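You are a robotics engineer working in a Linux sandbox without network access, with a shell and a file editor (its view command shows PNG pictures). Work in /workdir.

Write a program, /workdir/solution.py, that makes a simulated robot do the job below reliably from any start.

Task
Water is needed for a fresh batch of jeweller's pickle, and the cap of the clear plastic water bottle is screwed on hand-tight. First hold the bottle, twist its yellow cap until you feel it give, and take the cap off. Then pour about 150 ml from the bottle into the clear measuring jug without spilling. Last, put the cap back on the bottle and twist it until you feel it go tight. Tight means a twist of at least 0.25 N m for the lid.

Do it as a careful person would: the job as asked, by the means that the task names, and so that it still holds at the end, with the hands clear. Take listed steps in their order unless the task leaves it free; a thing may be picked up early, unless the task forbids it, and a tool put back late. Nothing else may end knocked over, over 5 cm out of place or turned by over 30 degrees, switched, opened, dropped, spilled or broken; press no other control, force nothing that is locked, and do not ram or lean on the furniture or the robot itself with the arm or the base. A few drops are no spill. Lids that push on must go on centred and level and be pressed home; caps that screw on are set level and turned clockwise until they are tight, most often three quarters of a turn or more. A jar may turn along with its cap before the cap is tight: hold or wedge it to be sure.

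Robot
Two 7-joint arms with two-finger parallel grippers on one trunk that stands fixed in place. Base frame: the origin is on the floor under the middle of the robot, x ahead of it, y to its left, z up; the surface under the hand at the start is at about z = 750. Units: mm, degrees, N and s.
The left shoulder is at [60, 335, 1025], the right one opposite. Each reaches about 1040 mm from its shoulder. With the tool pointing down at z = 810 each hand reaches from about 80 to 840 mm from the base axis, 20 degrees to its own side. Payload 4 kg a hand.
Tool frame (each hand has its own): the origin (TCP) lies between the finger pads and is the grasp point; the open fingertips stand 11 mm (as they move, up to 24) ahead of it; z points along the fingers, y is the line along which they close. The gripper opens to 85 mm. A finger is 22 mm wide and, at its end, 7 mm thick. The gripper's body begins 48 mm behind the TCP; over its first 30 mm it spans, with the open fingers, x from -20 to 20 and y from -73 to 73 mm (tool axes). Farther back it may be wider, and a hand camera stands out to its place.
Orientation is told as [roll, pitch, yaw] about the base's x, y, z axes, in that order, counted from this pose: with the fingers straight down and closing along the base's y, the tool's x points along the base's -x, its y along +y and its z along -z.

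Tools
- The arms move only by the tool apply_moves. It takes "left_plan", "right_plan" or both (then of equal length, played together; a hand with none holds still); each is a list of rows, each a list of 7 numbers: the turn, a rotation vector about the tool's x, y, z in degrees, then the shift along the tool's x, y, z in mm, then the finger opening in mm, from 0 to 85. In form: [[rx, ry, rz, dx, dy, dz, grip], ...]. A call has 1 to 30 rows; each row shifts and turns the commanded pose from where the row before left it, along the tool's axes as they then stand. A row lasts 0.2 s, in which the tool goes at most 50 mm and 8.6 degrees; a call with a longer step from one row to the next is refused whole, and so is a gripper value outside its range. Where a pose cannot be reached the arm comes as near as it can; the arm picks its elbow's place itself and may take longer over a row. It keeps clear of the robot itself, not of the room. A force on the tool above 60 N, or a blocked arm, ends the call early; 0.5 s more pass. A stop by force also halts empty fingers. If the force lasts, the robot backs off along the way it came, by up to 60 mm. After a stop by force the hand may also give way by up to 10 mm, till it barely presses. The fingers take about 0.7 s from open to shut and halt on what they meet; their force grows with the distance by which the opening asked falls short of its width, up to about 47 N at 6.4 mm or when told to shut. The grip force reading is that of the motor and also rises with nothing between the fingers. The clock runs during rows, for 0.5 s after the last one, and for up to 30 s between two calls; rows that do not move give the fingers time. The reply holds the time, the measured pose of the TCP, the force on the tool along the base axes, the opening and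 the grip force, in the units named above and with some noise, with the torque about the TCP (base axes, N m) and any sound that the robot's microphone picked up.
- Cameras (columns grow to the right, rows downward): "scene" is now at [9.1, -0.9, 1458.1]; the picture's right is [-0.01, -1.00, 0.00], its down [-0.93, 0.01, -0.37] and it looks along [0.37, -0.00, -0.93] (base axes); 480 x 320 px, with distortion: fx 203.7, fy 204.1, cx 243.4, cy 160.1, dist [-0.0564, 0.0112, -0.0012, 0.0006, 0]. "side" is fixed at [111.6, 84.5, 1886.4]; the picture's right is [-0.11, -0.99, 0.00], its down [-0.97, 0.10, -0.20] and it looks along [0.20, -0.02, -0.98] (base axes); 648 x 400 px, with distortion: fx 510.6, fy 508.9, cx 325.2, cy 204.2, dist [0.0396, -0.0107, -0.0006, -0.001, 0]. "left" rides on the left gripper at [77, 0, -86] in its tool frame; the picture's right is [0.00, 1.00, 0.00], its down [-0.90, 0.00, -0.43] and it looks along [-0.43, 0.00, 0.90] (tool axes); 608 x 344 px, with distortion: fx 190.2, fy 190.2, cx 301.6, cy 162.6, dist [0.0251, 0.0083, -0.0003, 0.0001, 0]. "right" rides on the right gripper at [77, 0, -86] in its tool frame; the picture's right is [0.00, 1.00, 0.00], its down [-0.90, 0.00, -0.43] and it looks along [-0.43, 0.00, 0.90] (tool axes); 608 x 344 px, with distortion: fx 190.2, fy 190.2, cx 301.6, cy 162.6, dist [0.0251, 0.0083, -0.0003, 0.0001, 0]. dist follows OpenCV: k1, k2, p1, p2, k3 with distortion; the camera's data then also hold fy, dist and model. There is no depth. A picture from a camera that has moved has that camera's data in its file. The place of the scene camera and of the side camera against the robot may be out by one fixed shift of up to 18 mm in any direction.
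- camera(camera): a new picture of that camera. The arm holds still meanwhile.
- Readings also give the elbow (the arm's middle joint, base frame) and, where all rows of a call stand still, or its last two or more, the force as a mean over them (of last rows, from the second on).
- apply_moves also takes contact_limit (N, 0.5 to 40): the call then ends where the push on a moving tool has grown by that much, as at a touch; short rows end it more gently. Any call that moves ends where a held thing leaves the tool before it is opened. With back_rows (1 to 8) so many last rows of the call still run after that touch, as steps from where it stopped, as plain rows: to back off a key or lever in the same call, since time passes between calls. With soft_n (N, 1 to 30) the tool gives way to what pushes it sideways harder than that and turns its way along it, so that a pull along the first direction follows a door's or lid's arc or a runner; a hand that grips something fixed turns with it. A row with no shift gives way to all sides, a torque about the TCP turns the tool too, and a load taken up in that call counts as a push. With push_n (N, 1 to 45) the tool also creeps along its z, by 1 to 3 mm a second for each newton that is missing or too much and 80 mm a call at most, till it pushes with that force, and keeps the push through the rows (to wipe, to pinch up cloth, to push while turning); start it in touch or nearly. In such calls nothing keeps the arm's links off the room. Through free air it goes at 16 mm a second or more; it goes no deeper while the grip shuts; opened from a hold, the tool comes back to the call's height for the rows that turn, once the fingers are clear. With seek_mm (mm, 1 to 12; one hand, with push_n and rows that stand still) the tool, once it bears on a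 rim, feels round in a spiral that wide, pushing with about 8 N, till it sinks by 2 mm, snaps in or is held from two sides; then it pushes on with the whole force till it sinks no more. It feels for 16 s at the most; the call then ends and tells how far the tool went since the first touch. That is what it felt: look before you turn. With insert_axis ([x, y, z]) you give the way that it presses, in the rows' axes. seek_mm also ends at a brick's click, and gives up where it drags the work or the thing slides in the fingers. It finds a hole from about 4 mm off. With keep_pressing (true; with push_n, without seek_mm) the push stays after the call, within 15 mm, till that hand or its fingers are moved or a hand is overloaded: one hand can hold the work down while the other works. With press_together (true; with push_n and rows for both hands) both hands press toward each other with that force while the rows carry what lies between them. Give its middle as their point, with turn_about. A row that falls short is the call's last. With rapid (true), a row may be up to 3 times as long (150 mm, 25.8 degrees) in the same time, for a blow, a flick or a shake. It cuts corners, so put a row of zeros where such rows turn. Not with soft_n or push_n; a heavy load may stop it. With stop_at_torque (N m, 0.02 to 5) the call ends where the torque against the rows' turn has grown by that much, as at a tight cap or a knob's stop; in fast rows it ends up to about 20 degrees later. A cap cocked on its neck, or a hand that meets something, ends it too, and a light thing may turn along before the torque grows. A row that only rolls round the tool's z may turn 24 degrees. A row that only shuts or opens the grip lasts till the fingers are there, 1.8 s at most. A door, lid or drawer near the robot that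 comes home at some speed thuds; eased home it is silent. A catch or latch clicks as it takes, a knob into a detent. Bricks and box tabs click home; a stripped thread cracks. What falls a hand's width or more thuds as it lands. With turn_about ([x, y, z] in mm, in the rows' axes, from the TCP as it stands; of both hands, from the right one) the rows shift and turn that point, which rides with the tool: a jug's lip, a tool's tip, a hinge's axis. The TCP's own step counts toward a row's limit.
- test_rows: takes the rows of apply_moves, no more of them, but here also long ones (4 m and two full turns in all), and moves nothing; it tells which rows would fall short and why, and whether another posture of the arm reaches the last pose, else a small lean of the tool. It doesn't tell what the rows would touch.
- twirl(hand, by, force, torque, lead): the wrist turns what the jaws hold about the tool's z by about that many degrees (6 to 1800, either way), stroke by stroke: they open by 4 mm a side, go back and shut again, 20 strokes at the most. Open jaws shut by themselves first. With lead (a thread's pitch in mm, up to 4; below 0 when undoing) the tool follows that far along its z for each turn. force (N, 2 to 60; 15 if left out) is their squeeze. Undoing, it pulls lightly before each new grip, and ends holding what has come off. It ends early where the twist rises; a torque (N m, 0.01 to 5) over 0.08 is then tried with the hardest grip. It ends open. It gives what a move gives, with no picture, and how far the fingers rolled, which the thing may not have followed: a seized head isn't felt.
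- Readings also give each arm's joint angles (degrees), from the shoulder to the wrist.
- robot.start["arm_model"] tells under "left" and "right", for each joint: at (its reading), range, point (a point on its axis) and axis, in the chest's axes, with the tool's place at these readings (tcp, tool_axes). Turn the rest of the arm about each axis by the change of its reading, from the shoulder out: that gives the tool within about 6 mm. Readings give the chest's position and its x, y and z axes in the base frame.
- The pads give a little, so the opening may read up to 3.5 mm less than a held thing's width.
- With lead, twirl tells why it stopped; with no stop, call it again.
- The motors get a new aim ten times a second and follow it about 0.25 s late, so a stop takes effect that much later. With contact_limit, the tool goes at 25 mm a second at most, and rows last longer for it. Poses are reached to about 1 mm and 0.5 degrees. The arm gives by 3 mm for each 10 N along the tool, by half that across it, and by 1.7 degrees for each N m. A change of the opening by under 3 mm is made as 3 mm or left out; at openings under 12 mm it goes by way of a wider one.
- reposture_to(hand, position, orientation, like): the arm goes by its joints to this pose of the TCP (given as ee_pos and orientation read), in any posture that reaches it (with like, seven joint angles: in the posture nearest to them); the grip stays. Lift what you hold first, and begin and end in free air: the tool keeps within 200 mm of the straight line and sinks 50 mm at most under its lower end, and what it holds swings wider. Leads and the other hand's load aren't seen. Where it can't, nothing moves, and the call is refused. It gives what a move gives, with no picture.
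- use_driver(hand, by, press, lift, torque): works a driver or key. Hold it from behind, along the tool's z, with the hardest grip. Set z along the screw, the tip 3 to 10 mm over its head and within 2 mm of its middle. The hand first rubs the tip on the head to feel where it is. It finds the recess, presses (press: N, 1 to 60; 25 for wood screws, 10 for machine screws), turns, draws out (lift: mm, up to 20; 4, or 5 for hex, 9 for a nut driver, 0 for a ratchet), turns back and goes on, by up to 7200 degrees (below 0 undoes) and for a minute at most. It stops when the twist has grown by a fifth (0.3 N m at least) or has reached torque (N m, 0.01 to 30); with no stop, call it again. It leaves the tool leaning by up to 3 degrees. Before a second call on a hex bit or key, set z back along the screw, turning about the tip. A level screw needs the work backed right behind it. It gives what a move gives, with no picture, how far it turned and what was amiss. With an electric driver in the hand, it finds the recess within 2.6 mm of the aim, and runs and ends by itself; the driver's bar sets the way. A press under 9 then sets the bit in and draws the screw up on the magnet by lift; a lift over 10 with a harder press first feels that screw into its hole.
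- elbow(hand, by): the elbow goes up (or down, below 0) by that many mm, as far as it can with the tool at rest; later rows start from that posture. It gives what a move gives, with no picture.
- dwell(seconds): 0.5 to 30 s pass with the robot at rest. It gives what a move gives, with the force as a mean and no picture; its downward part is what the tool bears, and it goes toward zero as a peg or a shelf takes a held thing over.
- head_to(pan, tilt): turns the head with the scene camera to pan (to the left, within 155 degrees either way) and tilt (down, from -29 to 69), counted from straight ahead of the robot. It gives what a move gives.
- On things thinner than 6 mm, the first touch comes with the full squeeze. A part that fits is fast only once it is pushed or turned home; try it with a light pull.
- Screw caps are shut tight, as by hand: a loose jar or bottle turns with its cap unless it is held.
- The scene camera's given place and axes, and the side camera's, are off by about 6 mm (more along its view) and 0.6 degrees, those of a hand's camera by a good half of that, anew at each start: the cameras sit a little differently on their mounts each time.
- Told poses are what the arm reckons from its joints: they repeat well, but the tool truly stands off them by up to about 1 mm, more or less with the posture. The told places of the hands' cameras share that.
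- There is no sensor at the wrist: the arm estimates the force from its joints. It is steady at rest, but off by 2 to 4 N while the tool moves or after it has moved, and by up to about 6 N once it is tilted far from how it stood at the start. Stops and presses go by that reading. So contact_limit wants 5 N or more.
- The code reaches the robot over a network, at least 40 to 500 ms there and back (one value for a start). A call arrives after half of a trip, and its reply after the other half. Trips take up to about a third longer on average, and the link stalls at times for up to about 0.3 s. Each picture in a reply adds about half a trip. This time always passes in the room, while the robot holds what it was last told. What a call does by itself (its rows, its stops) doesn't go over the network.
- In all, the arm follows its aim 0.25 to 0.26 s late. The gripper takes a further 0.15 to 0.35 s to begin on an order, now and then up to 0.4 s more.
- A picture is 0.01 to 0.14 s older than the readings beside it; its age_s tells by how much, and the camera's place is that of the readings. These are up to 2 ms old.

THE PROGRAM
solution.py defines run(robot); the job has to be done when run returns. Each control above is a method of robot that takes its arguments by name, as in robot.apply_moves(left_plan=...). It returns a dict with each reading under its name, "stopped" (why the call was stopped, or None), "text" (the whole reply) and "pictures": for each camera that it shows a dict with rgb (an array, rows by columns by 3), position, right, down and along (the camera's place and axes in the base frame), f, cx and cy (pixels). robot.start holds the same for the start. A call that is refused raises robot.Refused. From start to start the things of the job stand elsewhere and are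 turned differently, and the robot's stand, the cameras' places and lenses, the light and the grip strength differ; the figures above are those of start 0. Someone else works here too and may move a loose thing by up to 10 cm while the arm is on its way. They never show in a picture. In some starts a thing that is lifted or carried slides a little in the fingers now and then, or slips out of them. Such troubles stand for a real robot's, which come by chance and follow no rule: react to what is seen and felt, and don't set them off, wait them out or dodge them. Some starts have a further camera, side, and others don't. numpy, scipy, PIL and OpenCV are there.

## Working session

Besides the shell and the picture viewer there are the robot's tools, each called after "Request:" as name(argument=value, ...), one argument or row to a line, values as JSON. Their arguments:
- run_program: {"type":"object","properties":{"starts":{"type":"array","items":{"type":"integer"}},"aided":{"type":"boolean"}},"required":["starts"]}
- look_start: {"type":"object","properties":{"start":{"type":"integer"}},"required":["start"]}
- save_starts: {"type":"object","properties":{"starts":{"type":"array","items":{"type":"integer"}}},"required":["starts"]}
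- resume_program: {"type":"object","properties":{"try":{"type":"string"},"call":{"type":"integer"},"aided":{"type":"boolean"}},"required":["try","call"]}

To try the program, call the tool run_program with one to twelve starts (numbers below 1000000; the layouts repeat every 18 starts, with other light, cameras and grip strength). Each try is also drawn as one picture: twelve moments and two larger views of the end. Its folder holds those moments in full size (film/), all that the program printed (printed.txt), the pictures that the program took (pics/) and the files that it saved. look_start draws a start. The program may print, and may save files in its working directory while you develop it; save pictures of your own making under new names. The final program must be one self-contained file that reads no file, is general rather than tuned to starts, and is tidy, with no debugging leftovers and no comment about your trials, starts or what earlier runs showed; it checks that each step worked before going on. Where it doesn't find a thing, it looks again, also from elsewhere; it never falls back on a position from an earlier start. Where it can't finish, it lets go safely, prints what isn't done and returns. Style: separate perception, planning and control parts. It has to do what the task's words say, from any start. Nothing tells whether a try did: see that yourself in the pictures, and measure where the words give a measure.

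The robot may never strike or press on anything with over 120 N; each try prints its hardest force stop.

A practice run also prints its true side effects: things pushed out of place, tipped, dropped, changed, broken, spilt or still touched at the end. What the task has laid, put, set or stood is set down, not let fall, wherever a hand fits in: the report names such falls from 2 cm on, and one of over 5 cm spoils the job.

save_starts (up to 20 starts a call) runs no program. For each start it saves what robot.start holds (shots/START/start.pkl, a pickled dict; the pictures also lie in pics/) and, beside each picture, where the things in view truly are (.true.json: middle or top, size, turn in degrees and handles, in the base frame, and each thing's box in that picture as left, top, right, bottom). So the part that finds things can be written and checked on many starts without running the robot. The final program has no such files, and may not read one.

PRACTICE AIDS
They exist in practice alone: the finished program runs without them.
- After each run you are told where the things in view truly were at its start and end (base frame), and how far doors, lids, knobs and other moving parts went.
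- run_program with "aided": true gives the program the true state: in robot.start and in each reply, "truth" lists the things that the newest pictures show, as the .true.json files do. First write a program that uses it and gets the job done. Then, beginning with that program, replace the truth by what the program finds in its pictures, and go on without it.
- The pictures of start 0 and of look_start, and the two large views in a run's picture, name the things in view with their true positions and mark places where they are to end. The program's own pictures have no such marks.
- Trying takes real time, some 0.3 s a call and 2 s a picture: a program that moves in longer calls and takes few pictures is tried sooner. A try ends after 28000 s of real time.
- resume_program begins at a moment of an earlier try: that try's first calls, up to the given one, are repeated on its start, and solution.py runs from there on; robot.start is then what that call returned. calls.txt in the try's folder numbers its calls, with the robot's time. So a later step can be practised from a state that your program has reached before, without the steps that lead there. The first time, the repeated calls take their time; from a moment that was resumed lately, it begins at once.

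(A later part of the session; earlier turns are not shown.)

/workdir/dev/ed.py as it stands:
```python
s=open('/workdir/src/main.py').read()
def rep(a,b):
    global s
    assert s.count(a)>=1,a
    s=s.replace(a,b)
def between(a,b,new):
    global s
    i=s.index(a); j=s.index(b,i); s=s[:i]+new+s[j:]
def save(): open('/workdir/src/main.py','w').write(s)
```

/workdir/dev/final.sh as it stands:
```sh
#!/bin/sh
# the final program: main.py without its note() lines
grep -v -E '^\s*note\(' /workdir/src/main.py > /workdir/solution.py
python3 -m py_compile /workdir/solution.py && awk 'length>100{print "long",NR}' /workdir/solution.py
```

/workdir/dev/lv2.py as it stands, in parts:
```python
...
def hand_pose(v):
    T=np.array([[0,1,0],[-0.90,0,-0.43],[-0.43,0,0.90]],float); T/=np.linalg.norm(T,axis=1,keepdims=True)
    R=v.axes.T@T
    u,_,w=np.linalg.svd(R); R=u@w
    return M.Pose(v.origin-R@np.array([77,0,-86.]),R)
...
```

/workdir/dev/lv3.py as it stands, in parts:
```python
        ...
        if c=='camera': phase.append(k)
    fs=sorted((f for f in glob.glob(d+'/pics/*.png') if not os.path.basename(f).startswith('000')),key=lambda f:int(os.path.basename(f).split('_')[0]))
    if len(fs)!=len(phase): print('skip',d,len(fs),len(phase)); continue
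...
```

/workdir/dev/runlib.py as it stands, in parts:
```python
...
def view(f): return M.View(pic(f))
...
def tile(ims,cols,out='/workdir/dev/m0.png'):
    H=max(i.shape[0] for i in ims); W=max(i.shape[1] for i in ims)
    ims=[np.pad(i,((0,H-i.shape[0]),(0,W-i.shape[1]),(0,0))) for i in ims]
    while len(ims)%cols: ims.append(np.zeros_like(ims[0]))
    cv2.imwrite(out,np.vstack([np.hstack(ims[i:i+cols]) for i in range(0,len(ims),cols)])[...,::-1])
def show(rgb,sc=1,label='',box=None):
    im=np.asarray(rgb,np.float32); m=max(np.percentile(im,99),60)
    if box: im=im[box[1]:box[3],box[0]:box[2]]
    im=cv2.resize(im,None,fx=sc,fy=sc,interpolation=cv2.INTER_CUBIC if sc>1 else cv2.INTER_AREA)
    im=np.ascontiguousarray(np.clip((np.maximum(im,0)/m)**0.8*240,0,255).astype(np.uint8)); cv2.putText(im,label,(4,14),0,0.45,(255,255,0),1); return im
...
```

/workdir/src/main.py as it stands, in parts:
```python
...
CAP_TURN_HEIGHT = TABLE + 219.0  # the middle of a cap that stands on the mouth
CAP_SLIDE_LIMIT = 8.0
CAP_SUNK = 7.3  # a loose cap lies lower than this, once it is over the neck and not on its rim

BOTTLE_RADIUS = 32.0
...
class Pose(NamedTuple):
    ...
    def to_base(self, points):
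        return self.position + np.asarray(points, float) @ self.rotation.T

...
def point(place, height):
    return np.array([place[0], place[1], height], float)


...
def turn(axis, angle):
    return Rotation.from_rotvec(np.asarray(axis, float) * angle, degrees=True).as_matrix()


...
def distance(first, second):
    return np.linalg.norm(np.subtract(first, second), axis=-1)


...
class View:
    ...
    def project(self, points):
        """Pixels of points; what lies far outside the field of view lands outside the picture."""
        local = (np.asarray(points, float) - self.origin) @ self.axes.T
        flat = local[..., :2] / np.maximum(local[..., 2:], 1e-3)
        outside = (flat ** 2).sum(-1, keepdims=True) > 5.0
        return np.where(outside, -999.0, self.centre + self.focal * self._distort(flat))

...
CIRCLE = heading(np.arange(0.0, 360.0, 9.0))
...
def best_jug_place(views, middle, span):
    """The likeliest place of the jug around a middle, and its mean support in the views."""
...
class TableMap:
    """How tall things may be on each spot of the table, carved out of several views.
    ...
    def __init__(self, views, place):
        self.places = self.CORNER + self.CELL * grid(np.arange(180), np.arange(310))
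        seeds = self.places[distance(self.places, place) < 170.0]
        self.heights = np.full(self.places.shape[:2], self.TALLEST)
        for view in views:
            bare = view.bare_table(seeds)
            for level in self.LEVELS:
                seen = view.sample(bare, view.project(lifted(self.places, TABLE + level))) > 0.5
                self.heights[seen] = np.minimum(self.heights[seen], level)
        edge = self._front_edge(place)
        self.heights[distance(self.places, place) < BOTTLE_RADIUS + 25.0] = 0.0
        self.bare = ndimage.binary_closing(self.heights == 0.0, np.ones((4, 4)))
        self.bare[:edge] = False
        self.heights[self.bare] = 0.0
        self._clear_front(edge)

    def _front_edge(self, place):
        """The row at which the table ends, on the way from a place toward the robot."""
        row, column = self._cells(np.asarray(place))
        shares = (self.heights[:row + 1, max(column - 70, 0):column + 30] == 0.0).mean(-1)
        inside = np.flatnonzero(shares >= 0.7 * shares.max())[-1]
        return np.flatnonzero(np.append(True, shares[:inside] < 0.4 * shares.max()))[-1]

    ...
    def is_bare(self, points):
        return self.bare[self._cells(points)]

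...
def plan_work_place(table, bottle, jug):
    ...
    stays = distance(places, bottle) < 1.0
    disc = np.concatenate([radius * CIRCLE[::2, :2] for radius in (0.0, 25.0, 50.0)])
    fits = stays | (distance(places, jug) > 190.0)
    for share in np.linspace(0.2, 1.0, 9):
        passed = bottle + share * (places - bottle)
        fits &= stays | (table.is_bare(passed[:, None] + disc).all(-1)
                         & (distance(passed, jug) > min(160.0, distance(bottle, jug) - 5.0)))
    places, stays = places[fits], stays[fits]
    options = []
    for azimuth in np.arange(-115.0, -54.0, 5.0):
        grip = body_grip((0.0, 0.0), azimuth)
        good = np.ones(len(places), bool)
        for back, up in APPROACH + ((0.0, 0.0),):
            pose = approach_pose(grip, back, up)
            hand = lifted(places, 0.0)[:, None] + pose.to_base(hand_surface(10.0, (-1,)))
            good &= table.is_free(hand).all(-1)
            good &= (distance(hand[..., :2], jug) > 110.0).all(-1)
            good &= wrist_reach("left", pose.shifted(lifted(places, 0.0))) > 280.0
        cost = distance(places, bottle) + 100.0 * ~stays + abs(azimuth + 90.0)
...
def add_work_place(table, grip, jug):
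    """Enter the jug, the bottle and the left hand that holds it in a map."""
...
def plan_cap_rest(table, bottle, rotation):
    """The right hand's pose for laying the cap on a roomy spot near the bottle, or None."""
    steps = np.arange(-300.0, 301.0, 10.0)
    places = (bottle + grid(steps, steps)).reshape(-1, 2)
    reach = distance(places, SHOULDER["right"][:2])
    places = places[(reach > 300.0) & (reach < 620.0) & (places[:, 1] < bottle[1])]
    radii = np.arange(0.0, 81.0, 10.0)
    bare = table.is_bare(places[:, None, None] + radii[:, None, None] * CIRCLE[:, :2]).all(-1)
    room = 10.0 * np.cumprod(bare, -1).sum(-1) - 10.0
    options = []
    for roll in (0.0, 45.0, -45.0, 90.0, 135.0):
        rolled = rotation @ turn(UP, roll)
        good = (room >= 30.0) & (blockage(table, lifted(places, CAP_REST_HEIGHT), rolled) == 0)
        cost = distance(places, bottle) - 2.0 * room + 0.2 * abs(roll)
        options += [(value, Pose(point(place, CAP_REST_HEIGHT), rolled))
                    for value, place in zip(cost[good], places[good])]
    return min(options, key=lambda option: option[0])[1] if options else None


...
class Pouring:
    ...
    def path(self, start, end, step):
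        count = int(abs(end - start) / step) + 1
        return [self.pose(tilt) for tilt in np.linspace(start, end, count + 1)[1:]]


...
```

View /workdir/dev/m2.png

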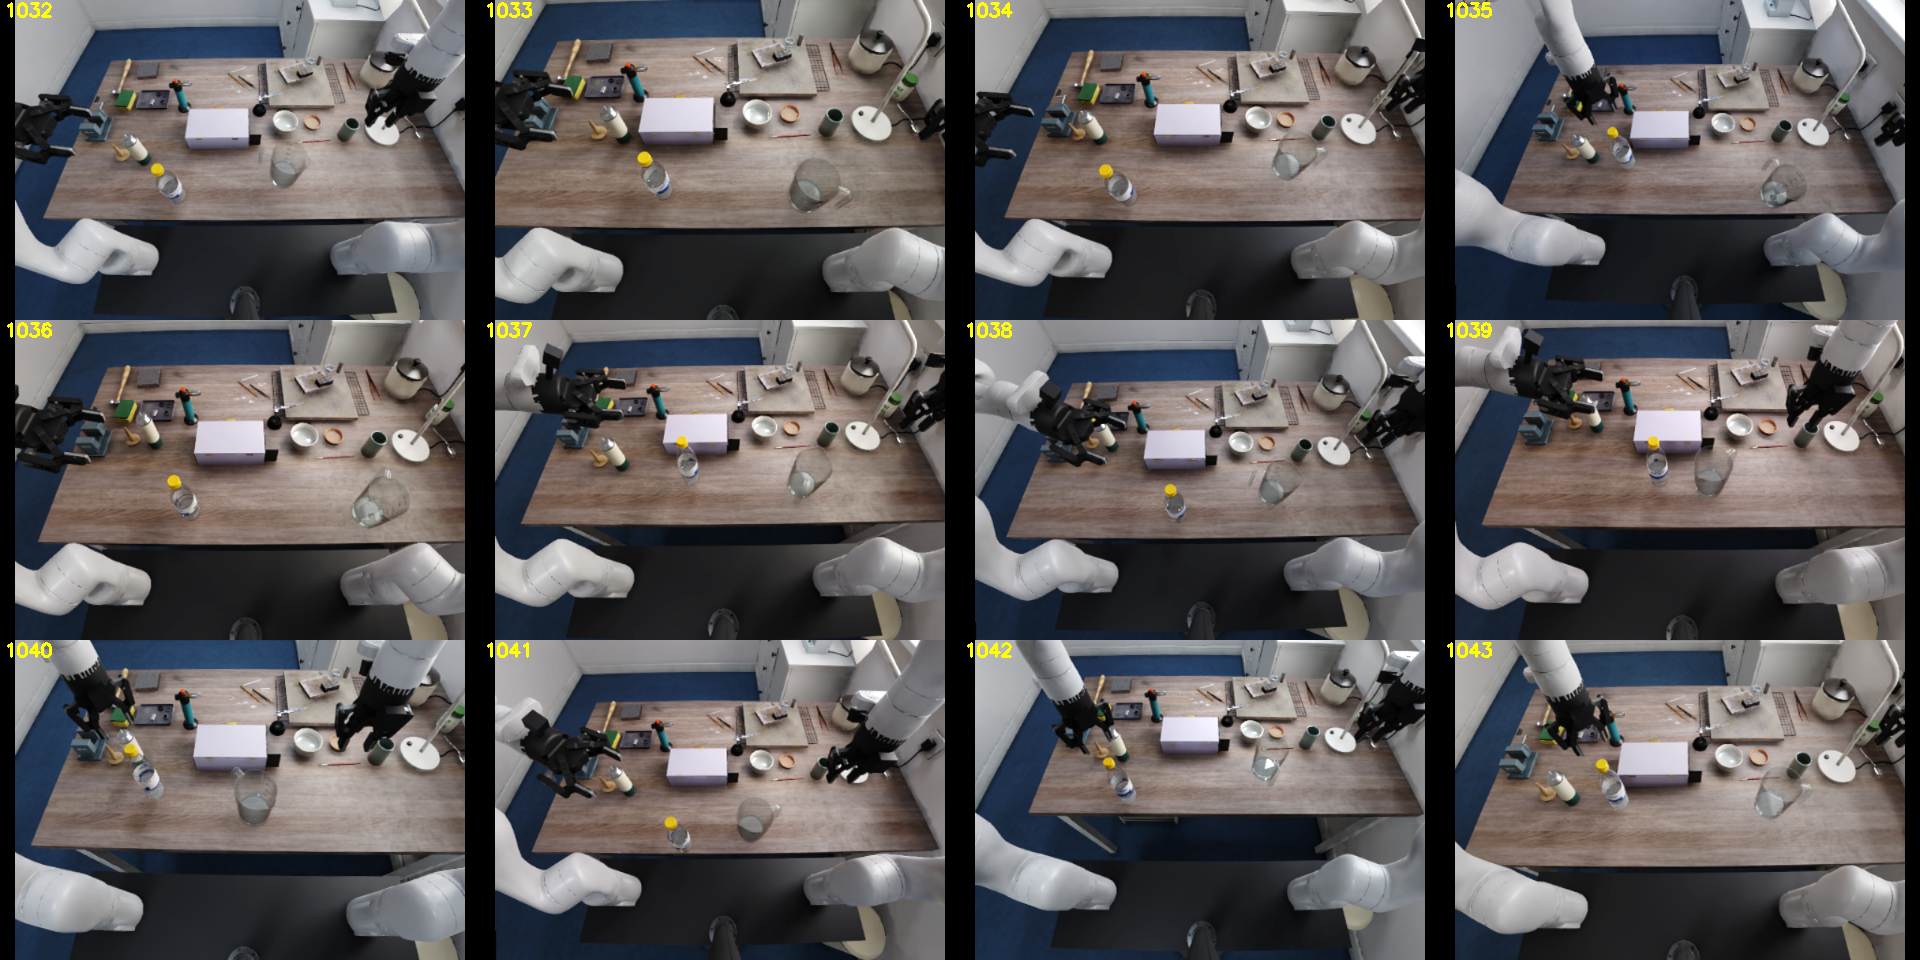

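```bash
cd /workdir/dev; python3 - <<'EOF'
from lv2 import *
ims=[]
for run,ns in (('1036',(57,164,174,177,190,202)),('1038',(55,153,164,168,194,202))):
    for n in ns:
        v=view(glob.glob('/workdir/runs/020_start%s/pics/%03d_right.png'%(run,n))[0])
        ims.append(show(v.rgb,1.2,'%s:%d'%(run,n),(170,30,430,310)))
tile(ims,6)
EOF
cd ../runs; echo 1038; sed -n '38,58p' 020_start1038/calls.txt | tr '\n' ';'; echo; echo 1036;  sed -n '128,165p' 020_start1036/calls.txt | tr '\n' ';'; echo; cat 020_start1038/printed.txt; ls 020_start1038/film
```

```text
1038
38 86.9 s apply_moves;39 88.2 s apply_moves;40 91.0 s apply_moves;41 92.1 s apply_moves;42 93.3 s apply_moves;43 97.2 s apply_moves;44 97.3 s camera;45 99.5 s apply_moves;46 106.8 s apply_moves;47 108.2 s apply_moves;48 111.2 s apply_moves;49 116.6 s reposture_to;50 118.2 s apply_moves;51 118.2 s camera;52 118.4 s camera;53 119.6 s apply_moves;54 122.0 s apply_moves;55 123.5 s apply_moves;56 123.6 s camera;57 129.2 s apply_moves;58 130.8 s apply_moves;
1036
128 278.8 s camera;129 284.9 s reposture_to;130 285.1 s camera;131 292.7 s reposture_to;132 292.9 s camera;133 300.5 s reposture_to;134 300.6 s camera;135 308.1 s reposture_to;136 308.3 s camera;137 318.3 s reposture_to;138 323.4 s apply_moves;139 325.0 s apply_moves;140 326.5 s apply_moves;141 327.8 s apply_moves;142 327.9 s camera;143 332.5 s apply_moves;144 336.0 s apply_moves;145 336.1 s camera;146 343.8 s apply_moves;147 344.9 s apply_moves;148 348.1 s apply_moves;149 349.3 s apply_moves;150 352.8 s apply_moves;151 355.1 s reposture_to;152 355.3 s camera;153 362.9 s reposture_to;154 363.1 s camera;155 370.7 s reposture_to;156 370.9 s camera;157 378.4 s reposture_to;158 378.5 s camera;159 388.9 s reposture_to;160 394.0 s apply_moves;161 395.7 s apply_moves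;162 397.6 s apply_moves;163 398.9 s apply_moves;164 399.1 s camera;165 403.6 s apply_moves;
Poured about 151 ml.
The cap went tight after 277 degrees.
00_0s.png
01_15s.png
02_53s.png
03_77s.png
04_100s.png
05_124s.png
06_162s.png
07_193s.png
08_243s.png
09_292s.png
10_377s.png
11_441s.png
```

View /workdir/dev/m0.png

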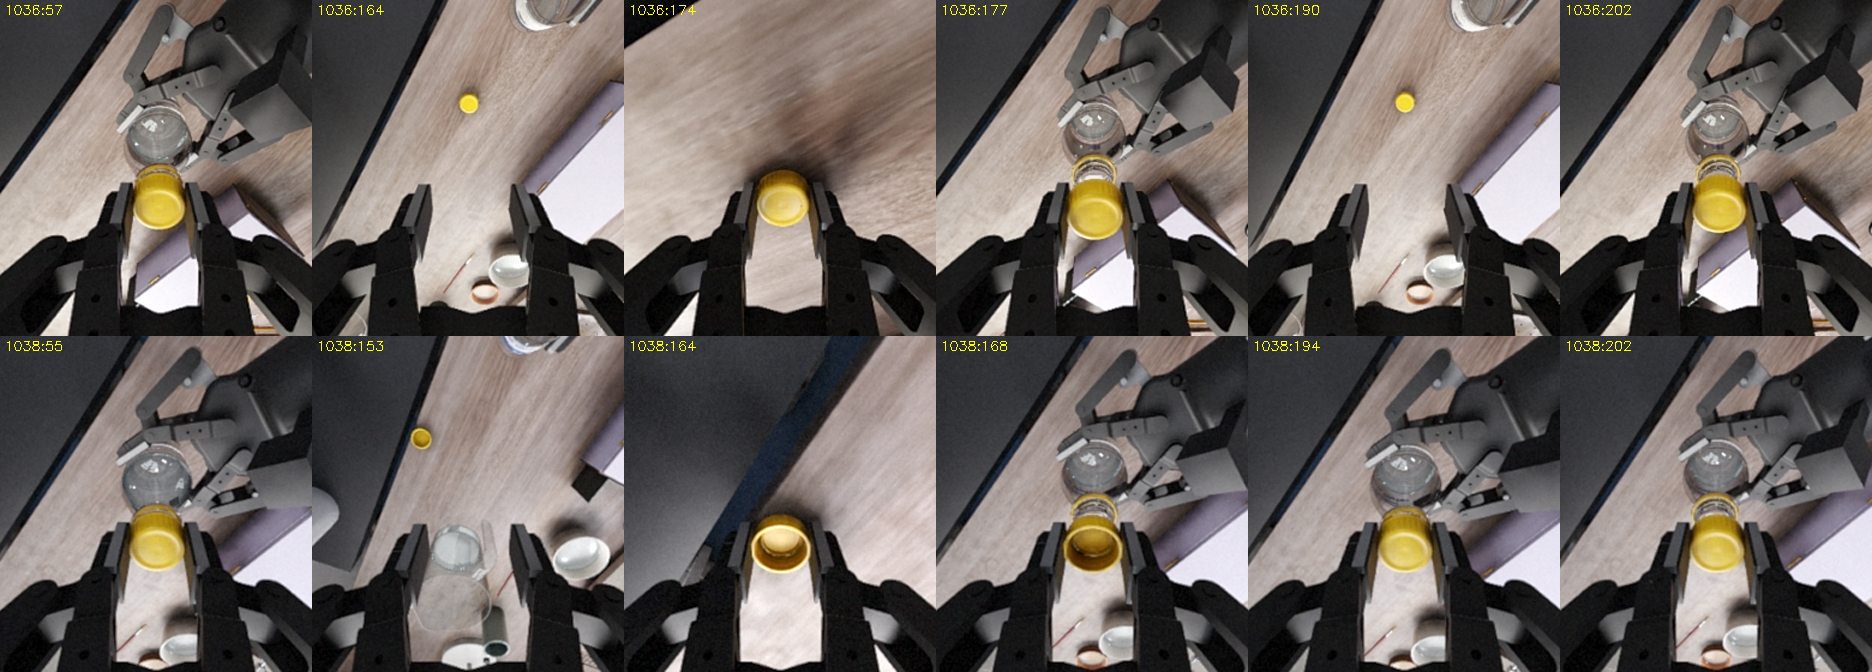

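```bash
cd /workdir/runs; for s in 018_start1009 018_start1011; do echo $s; grep -h -E "cap rest|sighted right" $s/log.txt $s/printed.txt 2>/dev/null | cut -c1-110 | sort -u -s -k1,1000 | head -14; done; echo; grep -h "cap rest" 018_*/log.txt 018_*/printed.txt 2>/dev/null | cut -c1-80; echo 1031; sed -n '110,135p' 019_start1031/calls.txt | tr '\n' ';'; echo; echo 1020; sed -n '44,52p' 019_start1020/calls.txt | tr '\n' ';'
```

```text
018_start1009
      # cap rest [256.4 -33.3 773.0]
      # sighted right [190.7 105.7] [-1.9 -2.8]
      # sighted right [257.5 -32.6] [-1.3 -2.7]
      # sighted right [258.4 -32.4] [-1.1 -2.7]
      # sighted right [306.5 107.0] [-1.5 -1.8]
      # sighted right [307.1 108.7] [-0.4 -2.1]
      # sighted right [307.1 109.0] [-0.4 -2.1]
      # sighted right [307.2 108.8] [-0.5 -2.3]
      # sighted right [307.3 109.1] [-0.6 -2.0]
018_start1011
      # cap rest [403.2 -2.8 773.0]
      # sighted right [273.8 75.2] [2.0 3.7]
      # sighted right [274.9 76.7] [2.8 3.0]
      # sighted right [403.2 -5.2] [5.5 3.8]

      # cap rest [433.1 35.1 773.0]
      # cap rest [256.4 -33.3 773.0]
      # cap rest [366.5 -147.7 773.0]
      # cap rest [403.2 -2.8 773.0]
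      # cap rest [354.7 125.4 773.0]
      # cap rest [354.7 125.4 773.0]
      # cap rest [284.9 -84.7 773.0]
      # cap rest [264.9 89.7 773.0]
      # cap rest [293.4 48.4 773.0]
      # cap rest [264.2 92.4 773.0]
      # cap rest [302.9 69.1 773.0]
      # cap rest [280.6 23.5 773.0]
      # cap rest [314.1 -10.2 773.0]
1031
110 267.6 s apply_moves;111 269.7 s apply_moves;112 271.0 s apply_moves;113 271.2 s camera;114 273.5 s apply_moves;115 274.9 s apply_moves;116 277.8 s apply_moves;117 280.2 s reposture_to;118 280.4 s camera;119 288.1 s reposture_to;120 288.3 s camera;121 296.0 s reposture_to;122 296.1 s camera;123 303.7 s reposture_to;124 304.0 s camera;125 311.6 s reposture_to;126 311.8 s camera;127 313.8 s reposture_to;128 318.9 s apply_moves;129 320.6 s apply_moves;130 322.5 s apply_moves;131 323.8 s apply_moves;132 324.0 s camera;133 328.6 s apply_moves;134 332.5 s apply_moves;135 332.7 s camera;
1020
44 106.5 s camera;45 109.0 s apply_moves;46 116.4 s apply_moves;47 119.8 s apply_moves;48 121.2 s apply_moves;49 124.7 s apply_moves;50 129.9 s reposture_to;51 131.6 s apply_moves;52 131.8 s camera;
```

```bash
cd /workdir/src && cat > /tmp/e.py <<'EOF'
from ed import *
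rep('''CAP_SLIDE_LIMIT = 8.0
''','''CAP_SLIDE_LIMIT = 8.0
CAP_EDGE_MARGIN = 190.0  # from the table's edge, as a loose cap may roll
''')
rep('''        edge = self._front_edge(place)
''','''        edge = self._front_edge(place)
        self.front = self.places[edge, 0, 0]
''')
rep('''    """The right hand's pose for laying the cap on a roomy spot near the bottle, or None."""
''','''    """The right hand's pose for laying the cap on a roomy, safe spot near the bottle, or None."""
''')
rep('''    options = []
    for roll in (0.0, 45.0, -45.0, 90.0, 135.0):
''','''    exposure = np.maximum(table.front + CAP_EDGE_MARGIN - places[:, 0], 0.0)
    options = []
    for roll in (0.0, 45.0, -45.0, 90.0, 135.0):
''')
rep('''        cost = distance(places, bottle) - 2.0 * room + 0.2 * abs(roll)
''','''        cost = distance(places, bottle) - 2.0 * room + 1.2 * exposure + 0.2 * abs(roll)
''')
save()
EOF
PYTHONPATH=../dev python3 /tmp/e.py; cd ../dev; cat > rest.py <<'EOF'
from lv2 import *
ims=[]
for d in sorted(glob.glob('/workdir/runs/01[89]_*')+glob.glob('/workdir/runs/020_*')):
    fs=sorted(glob.glob(d+'/pics/*.png'),key=lambda f:int(os.path.basename(f).split('_')[0]))
    views=[];rot=None;grip=None
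    for f in fs:
        v=view(f); cam=os.path.basename(f)[:-4].split('_')[1]
        if cam in('left','right'):
            p=hand_pose(v)
            if rot is None and cam=='right' and abs(p.position[2]-980)<8: rot=p.rotation@M.turn(M.UP,0); continue
            if rot is not None and cam=='left': grip=p; break
            if p.position[2]<1040 or p.rotation[2,2]>-0.9: continue
        if rot is None: views.append(v)
    bottle=grip.to_base(M.FOOT_IN_TOOL)[:2]
    jug,_=M.best_jug_place(views[:7],*M.JUG_AREA)
    t=M.add_work_place(M.TableMap(views,bottle),grip,jug)
    res=[]
    for m in (-1e4,190.):
        M.CAP_EDGE_MARGIN=m; r=M.plan_cap_rest(t,bottle,rot); res.append(r)
    if res[0] is None: print(d[-4:],None,res[1]); continue
    a,b=res[0].position[:2],res[1].position[:2]
    def room(p):
        radii=np.arange(0,81.,10); return 10*np.cumprod(t.is_bare(p+radii[:,None,None]*M.CIRCLE[:,:2]).all(-1)).sum()-10
    print(d[-4:],'front',t.front,'old',a.round(),'edge %.0f room %d'%(a[0]-t.front,room(a)),'new',b.round(),'edge %.0f room %d'%(b[0]-t.front,room(b)),'dist %.0f jug %.0f'%(M.distance(b,bottle),M.distance(b,jug)))
    if '020_' in d or d[-4:] in ('1008','1009','1010','1011','1012','1013'):
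        v=view([f for f in fs if 'scene' in f][1]); im=show(v.rgb,1,d[-4:])
        for p,c in((a,(255,0,0)),(b,(0,255,0))): cv2.circle(im,tuple(int(x) for x in v.project(M.point(p,750))),4,c,-1)
        cv2.circle(im,tuple(int(x) for x in v.project(M.point(bottle,750))),9,(0,255,255),1)
        ims.append(im[40:250,80:400].copy()); cv2.putText(ims[-1],d[-4:],(4,14),0,0.45,(255,255,0),1)
tile(ims,6)
EOF
python3 rest.py
```

```text
1008 front 330.0 old [454.  45.] edge 124 room 80 new [504.  75.] edge 174 room 80 dist 156 jug 318
1009 front 185.0 old [266. -44.] edge 81 room 80 new [366. -34.] edge 181 room 70 dist 152 jug 187
1010 front 170.0 old [ 367. -147.] edge 197 room 80 new [ 367. -147.] edge 197 room 80 dist 153 jug 192
1011 front 230.0 old [393. -11.] edge 163 room 80 new [413.  -1.] edge 183 room 80 dist 161 jug 211
1012 front 185.0 old [355. 125.] edge 170 room 80 new [355. 125.] edge 170 room 80 dist 152 jug 196
1013 front 180.0 old [296. -84.] edge 116 room 80 new [356. -64.] edge 176 room 80 dist 152 jug 244
1014 front 180.0 old [265.  91.] edge 85 room 80 new [365. 141.] edge 185 room 70 dist 149 jug 292
1015 front 175.0 old [294.  49.] edge 119 room 80 new [364.  79.] edge 189 room 70 dist 148 jug 348
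1016 front 180.0 old [264.  93.] edge 84 room 80 new [364. 153.] edge 184 room 70 dist 141 jug 468
1017 front 185.0 old [302.  69.] edge 117 room 80 new [372.  69.] edge 187 room 70 dist 153 jug 437
1018 front 185.0 old [280.  24.] edge 95 room 80 new [370.  64.] edge 185 room 70 dist 150 jug 478
1019 front 230.0 old [335. -20.] edge 105 room 80 new [415. -40.] edge 185 room 80 dist 161 jug 255
1020 front 185.0 old [387.  -1.] edge 202 room 80 new [387.  -1.] edge 202 room 80 dist 150 jug 282
1021 front 230.0 old [259.  34.] edge 29 room 30 new [ 489. -206.] edge 259 room 50 dist 304 jug 167
1022 None None
1023 front 180.0 old [343.  66.] edge 163 room 80 new [353.  76.] edge 173 room 80 dist 157 jug 199
1024 front 335.0 old [428.  41.] edge 93 room 80 new [508.  91.] edge 173 room 80 dist 156 jug 351
1025 front 175.0 old [290.  72.] edge 115 room 80 new [360.  42.] edge 185 room 80 dist 160 jug 343
1026 front 330.0 old [503.  77.] edge 173 room 80 new [503.  77.] edge 173 room 80 dist 156 jug 325
1027 front 180.0 old [258. -53.] edge 78 room 80 new [368. -13.] edge 188 room 70 dist 150 jug 208
1028 front 185.0 old [ 387. -138.] edge 202 room 80 new [ 387. -138.] edge 202 room 80 dist 156 jug 207
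1029 front 230.0 old [405.  -4.] edge 175 room 80 new [405.  -4.] edge 175 room 80 dist 153 jug 202
1030 front 180.0 old [355. 116.] edge 175 room 80 new [355. 116.] edge 175 room 80 dist 157 jug 188
1031 front 180.0 old [294. -81.] edge 114 room 80 new [364. -61.] edge 184 room 80 dist 157 jug 249
1032 front 185.0 old [384. 160.] edge 199 room 80 new [384. 160.] edge 199 room 80 dist 150 jug 314
1033 front 180.0 old [293.  48.] edge 113 room 80 new [363.  78.] edge 183 room 70 dist 148 jug 346
1034 front 180.0 old [266.  95.] edge 86 room 80 new [356. 135.] edge 176 room 80 dist 156 jug 450
1035 front 180.0 old [276.  80.] edge 96 room 80 new [366.  60.] edge 186 room 80 dist 163 jug 431
1036 front 185.0 old [281.  25.] edge 96 room 80 new [361.  65.] edge 176 room 70 dist 144 jug 482
1037 front 235.0 old [342. -19.] edge 107 room 80 new [422. -59.] edge 187 room 80 dist 181 jug 238
1038 front 185.0 old [267. -71.] edge 82 room 80 new [357. -41.] edge 172 room 80 dist 158 jug 239
1039 front 235.0 old [267.  14.] edge 32 room 30 new [267.  14.] edge 32 room 30 dist 148 jug 153
1040 None None
1041 front 180.0 old [342.  69.] edge 162 room 80 new [362.  89.] edge 182 room 80 dist 162 jug 217
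1042 front 330.0 old [465.  61.] edge 135 room 80 new [505.  91.] edge 175 room 80 dist 156 jug 351
1043 front 185.0 old [314.  54.] edge 129 room 80 new [354.  44.] edge 169 room 80 dist 160 jug 350
```

View /workdir/dev/m0.png

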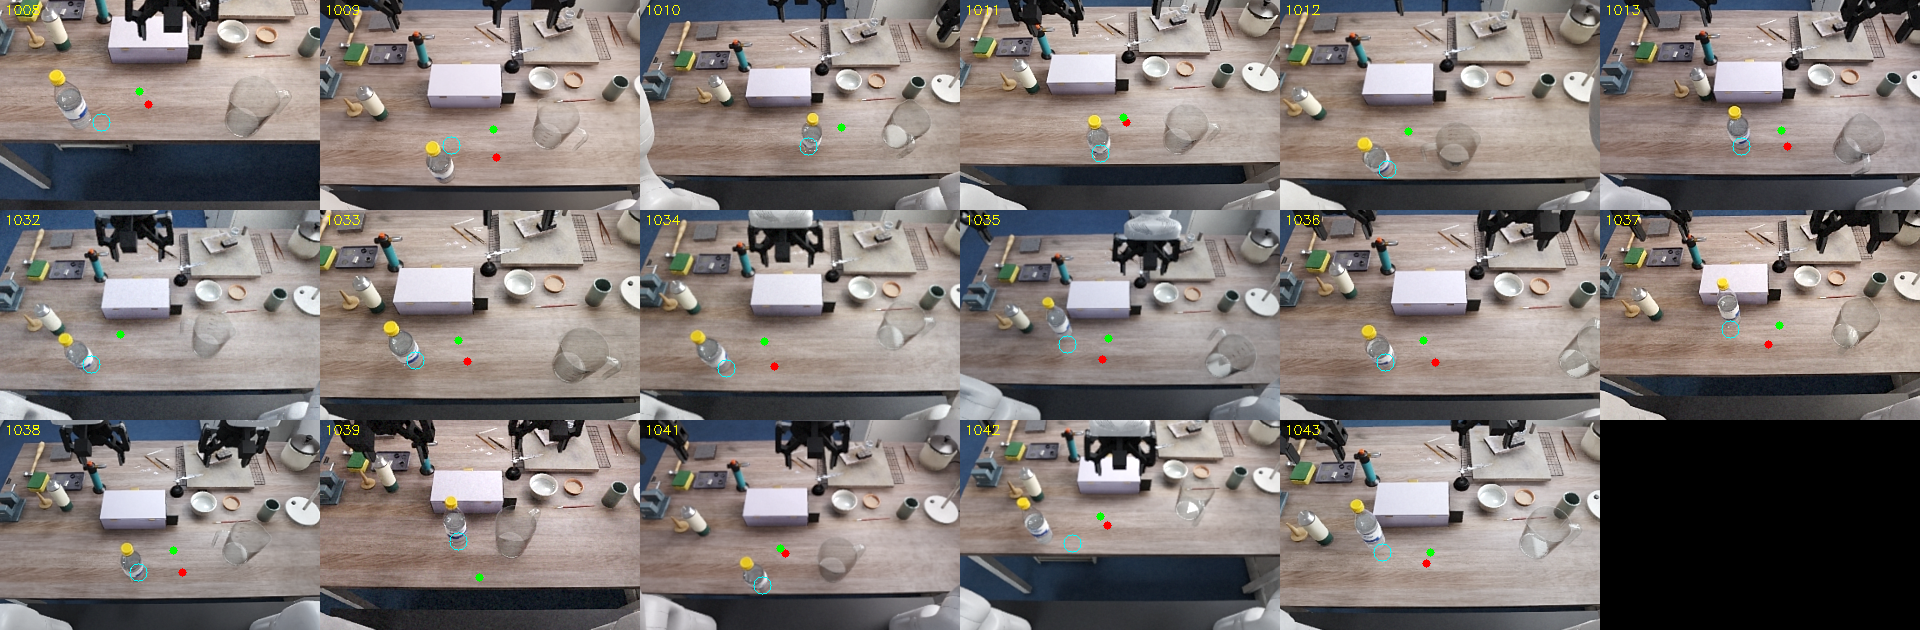

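```bash
cd /workdir && sh dev/final.sh; grep -c "note" solution.py; diff dev/final_020.py solution.py; cp solution.py dev/final_021.py; cd dev && timeout 500 python3 mock.py 2>&1 | grep -E "Not done|Error|Trace|calls" | cut -c1-110 | tail -30
```

```text
0
42a43
> CAP_EDGE_MARGIN = 190.0  # from the table's edge, as a loose cap may roll
473a475
>         self.front = self.places[edge, 0, 0]
638c640
<     """The right hand's pose for laying the cap on a roomy spot near the bottle, or None."""
---
>     """The right hand's pose for laying the cap on a roomy, safe spot near the bottle, or None."""
645a648
>     exposure = np.maximum(table.front + CAP_EDGE_MARGIN - places[:, 0], 0.0)
650c653
<         cost = distance(places, bottle) - 2.0 * room + 0.2 * abs(roll)
---
>         cost = distance(places, bottle) - 2.0 * room + 1.2 * exposure + 0.2 * abs(roll)
{} calls 130 jug 146 spilt 0 cap on 279 foot [300. 150. 750.] hands [(1130, 85), (1080, 46)] unfired []
{'shift': 1} calls 160 jug 146 spilt 0 cap on 279 foot [300. 150. 750.] hands [(1050, 60), (1080, 46)] unfired
{'bottle_moved': 1} calls 147 jug 146 spilt 0 cap on 279 foot [330. 100. 750.] hands [(1130, 85), (1080, 46)] 
{'jug_moved': 1} calls 154 jug 146 spilt 0 cap on 279 foot [300. 150. 750.] hands [(1130, 85), (1080, 46)] unf
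{'jug_moved': 2} calls 154 jug 146 spilt 0 cap on 279 foot [300. 150. 750.] hands [(1130, 85), (1080, 46)] unf
{'bottle_slide': 1} calls 153 jug 146 spilt 0 cap on 279 foot [300. 150. 750.] hands [(1130, 85), (1080, 46)] 
{'bottle_slide': 5} calls 153 jug 146 spilt 0 cap on 279 foot [300. 150. 750.] hands [(1130, 85), (1080, 46)] 
{'cap_slide': 1, 'rim': 1} calls 135 jug 146 spilt 0 cap on 279 foot [300. 150. 750.] hands [(1130, 85), (1080
{'blind': 9} calls 146 jug 141 spilt 0 cap on 279 foot [300. 150. 750.] hands [(1130, 85), (1080, 46)] unfired
{'cocked': 1} calls 186 jug 146 spilt 0 cap on 279 foot [300. 150. 750.] hands [(1130, 85), (1080, 46)] unfire
{'cap_drop': 1} calls 131 jug 146 spilt 0 cap on 279 foot [300. 150. 750.] hands [(1130, 85), (1080, 46)] unfi
{'cap_drop_late': 1} calls 149 jug 146 spilt 0 cap on 279 foot [300. 150. 750.] hands [(1130, 85), (1080, 46)]
{'cap_slide_far': 2} calls 152 jug 146 spilt 0 cap on 279 foot [300. 150. 750.] hands [(1130, 85), (1080, 46)]
{'no_rest': 1} calls 116 jug 146 spilt 0 cap on 279 foot [300. 150. 750.] hands [(1130, 85), (1080, 46)] unfir
Not done: screwing the cap on (the cap did not go on straight)
{'cap_drop': 1, 'cap_upside_down': 1} calls 344 jug 146 spilt 0 cap table 0 foot [300. 150. 750.] hands [(1130
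{'bottle_out': 1} calls 143 jug 146 spilt 0 cap on 279 foot [300. 144. 750.] hands [(1130, 85), (1080, 46)] un
{'bottle_out': 2} calls 156 jug 146 spilt 0 cap on 279 foot [300. 138. 750.] hands [(1130, 85), (1080, 46)] un
{'bottle_out_late': 1} calls 144 jug 146 spilt 0 cap on 279 foot [300. 144. 750.] hands [(1130, 85), (1080, 46
Not done: pouring the water (the left hand did not get to [ 441. -210.  990.])
Not done: screwing the cap on (the bottle has slipped out of the fingers)
{'bottle_lost': 1} calls 65 jug 0 spilt 0 cap table -120 foot [ 374. -210.  750.] hands [(1130, 85), (1080, 46
Not done: taking the cap off, pouring and capping (the jug was not found)
{'no_jug': 1} calls 30 jug 0 spilt 0 cap on 270 foot [300. 150. 750.] hands [(1141, 85), (1080, 46)] unfired [
Not done: taking the cap off, pouring and capping (the bottle was not found)
{'no_bottle': 1} calls 20 jug 0 spilt 0 cap on 270 foot [300. 150. 750.] hands [(1130, 85), (1080, 46)] unfire
```

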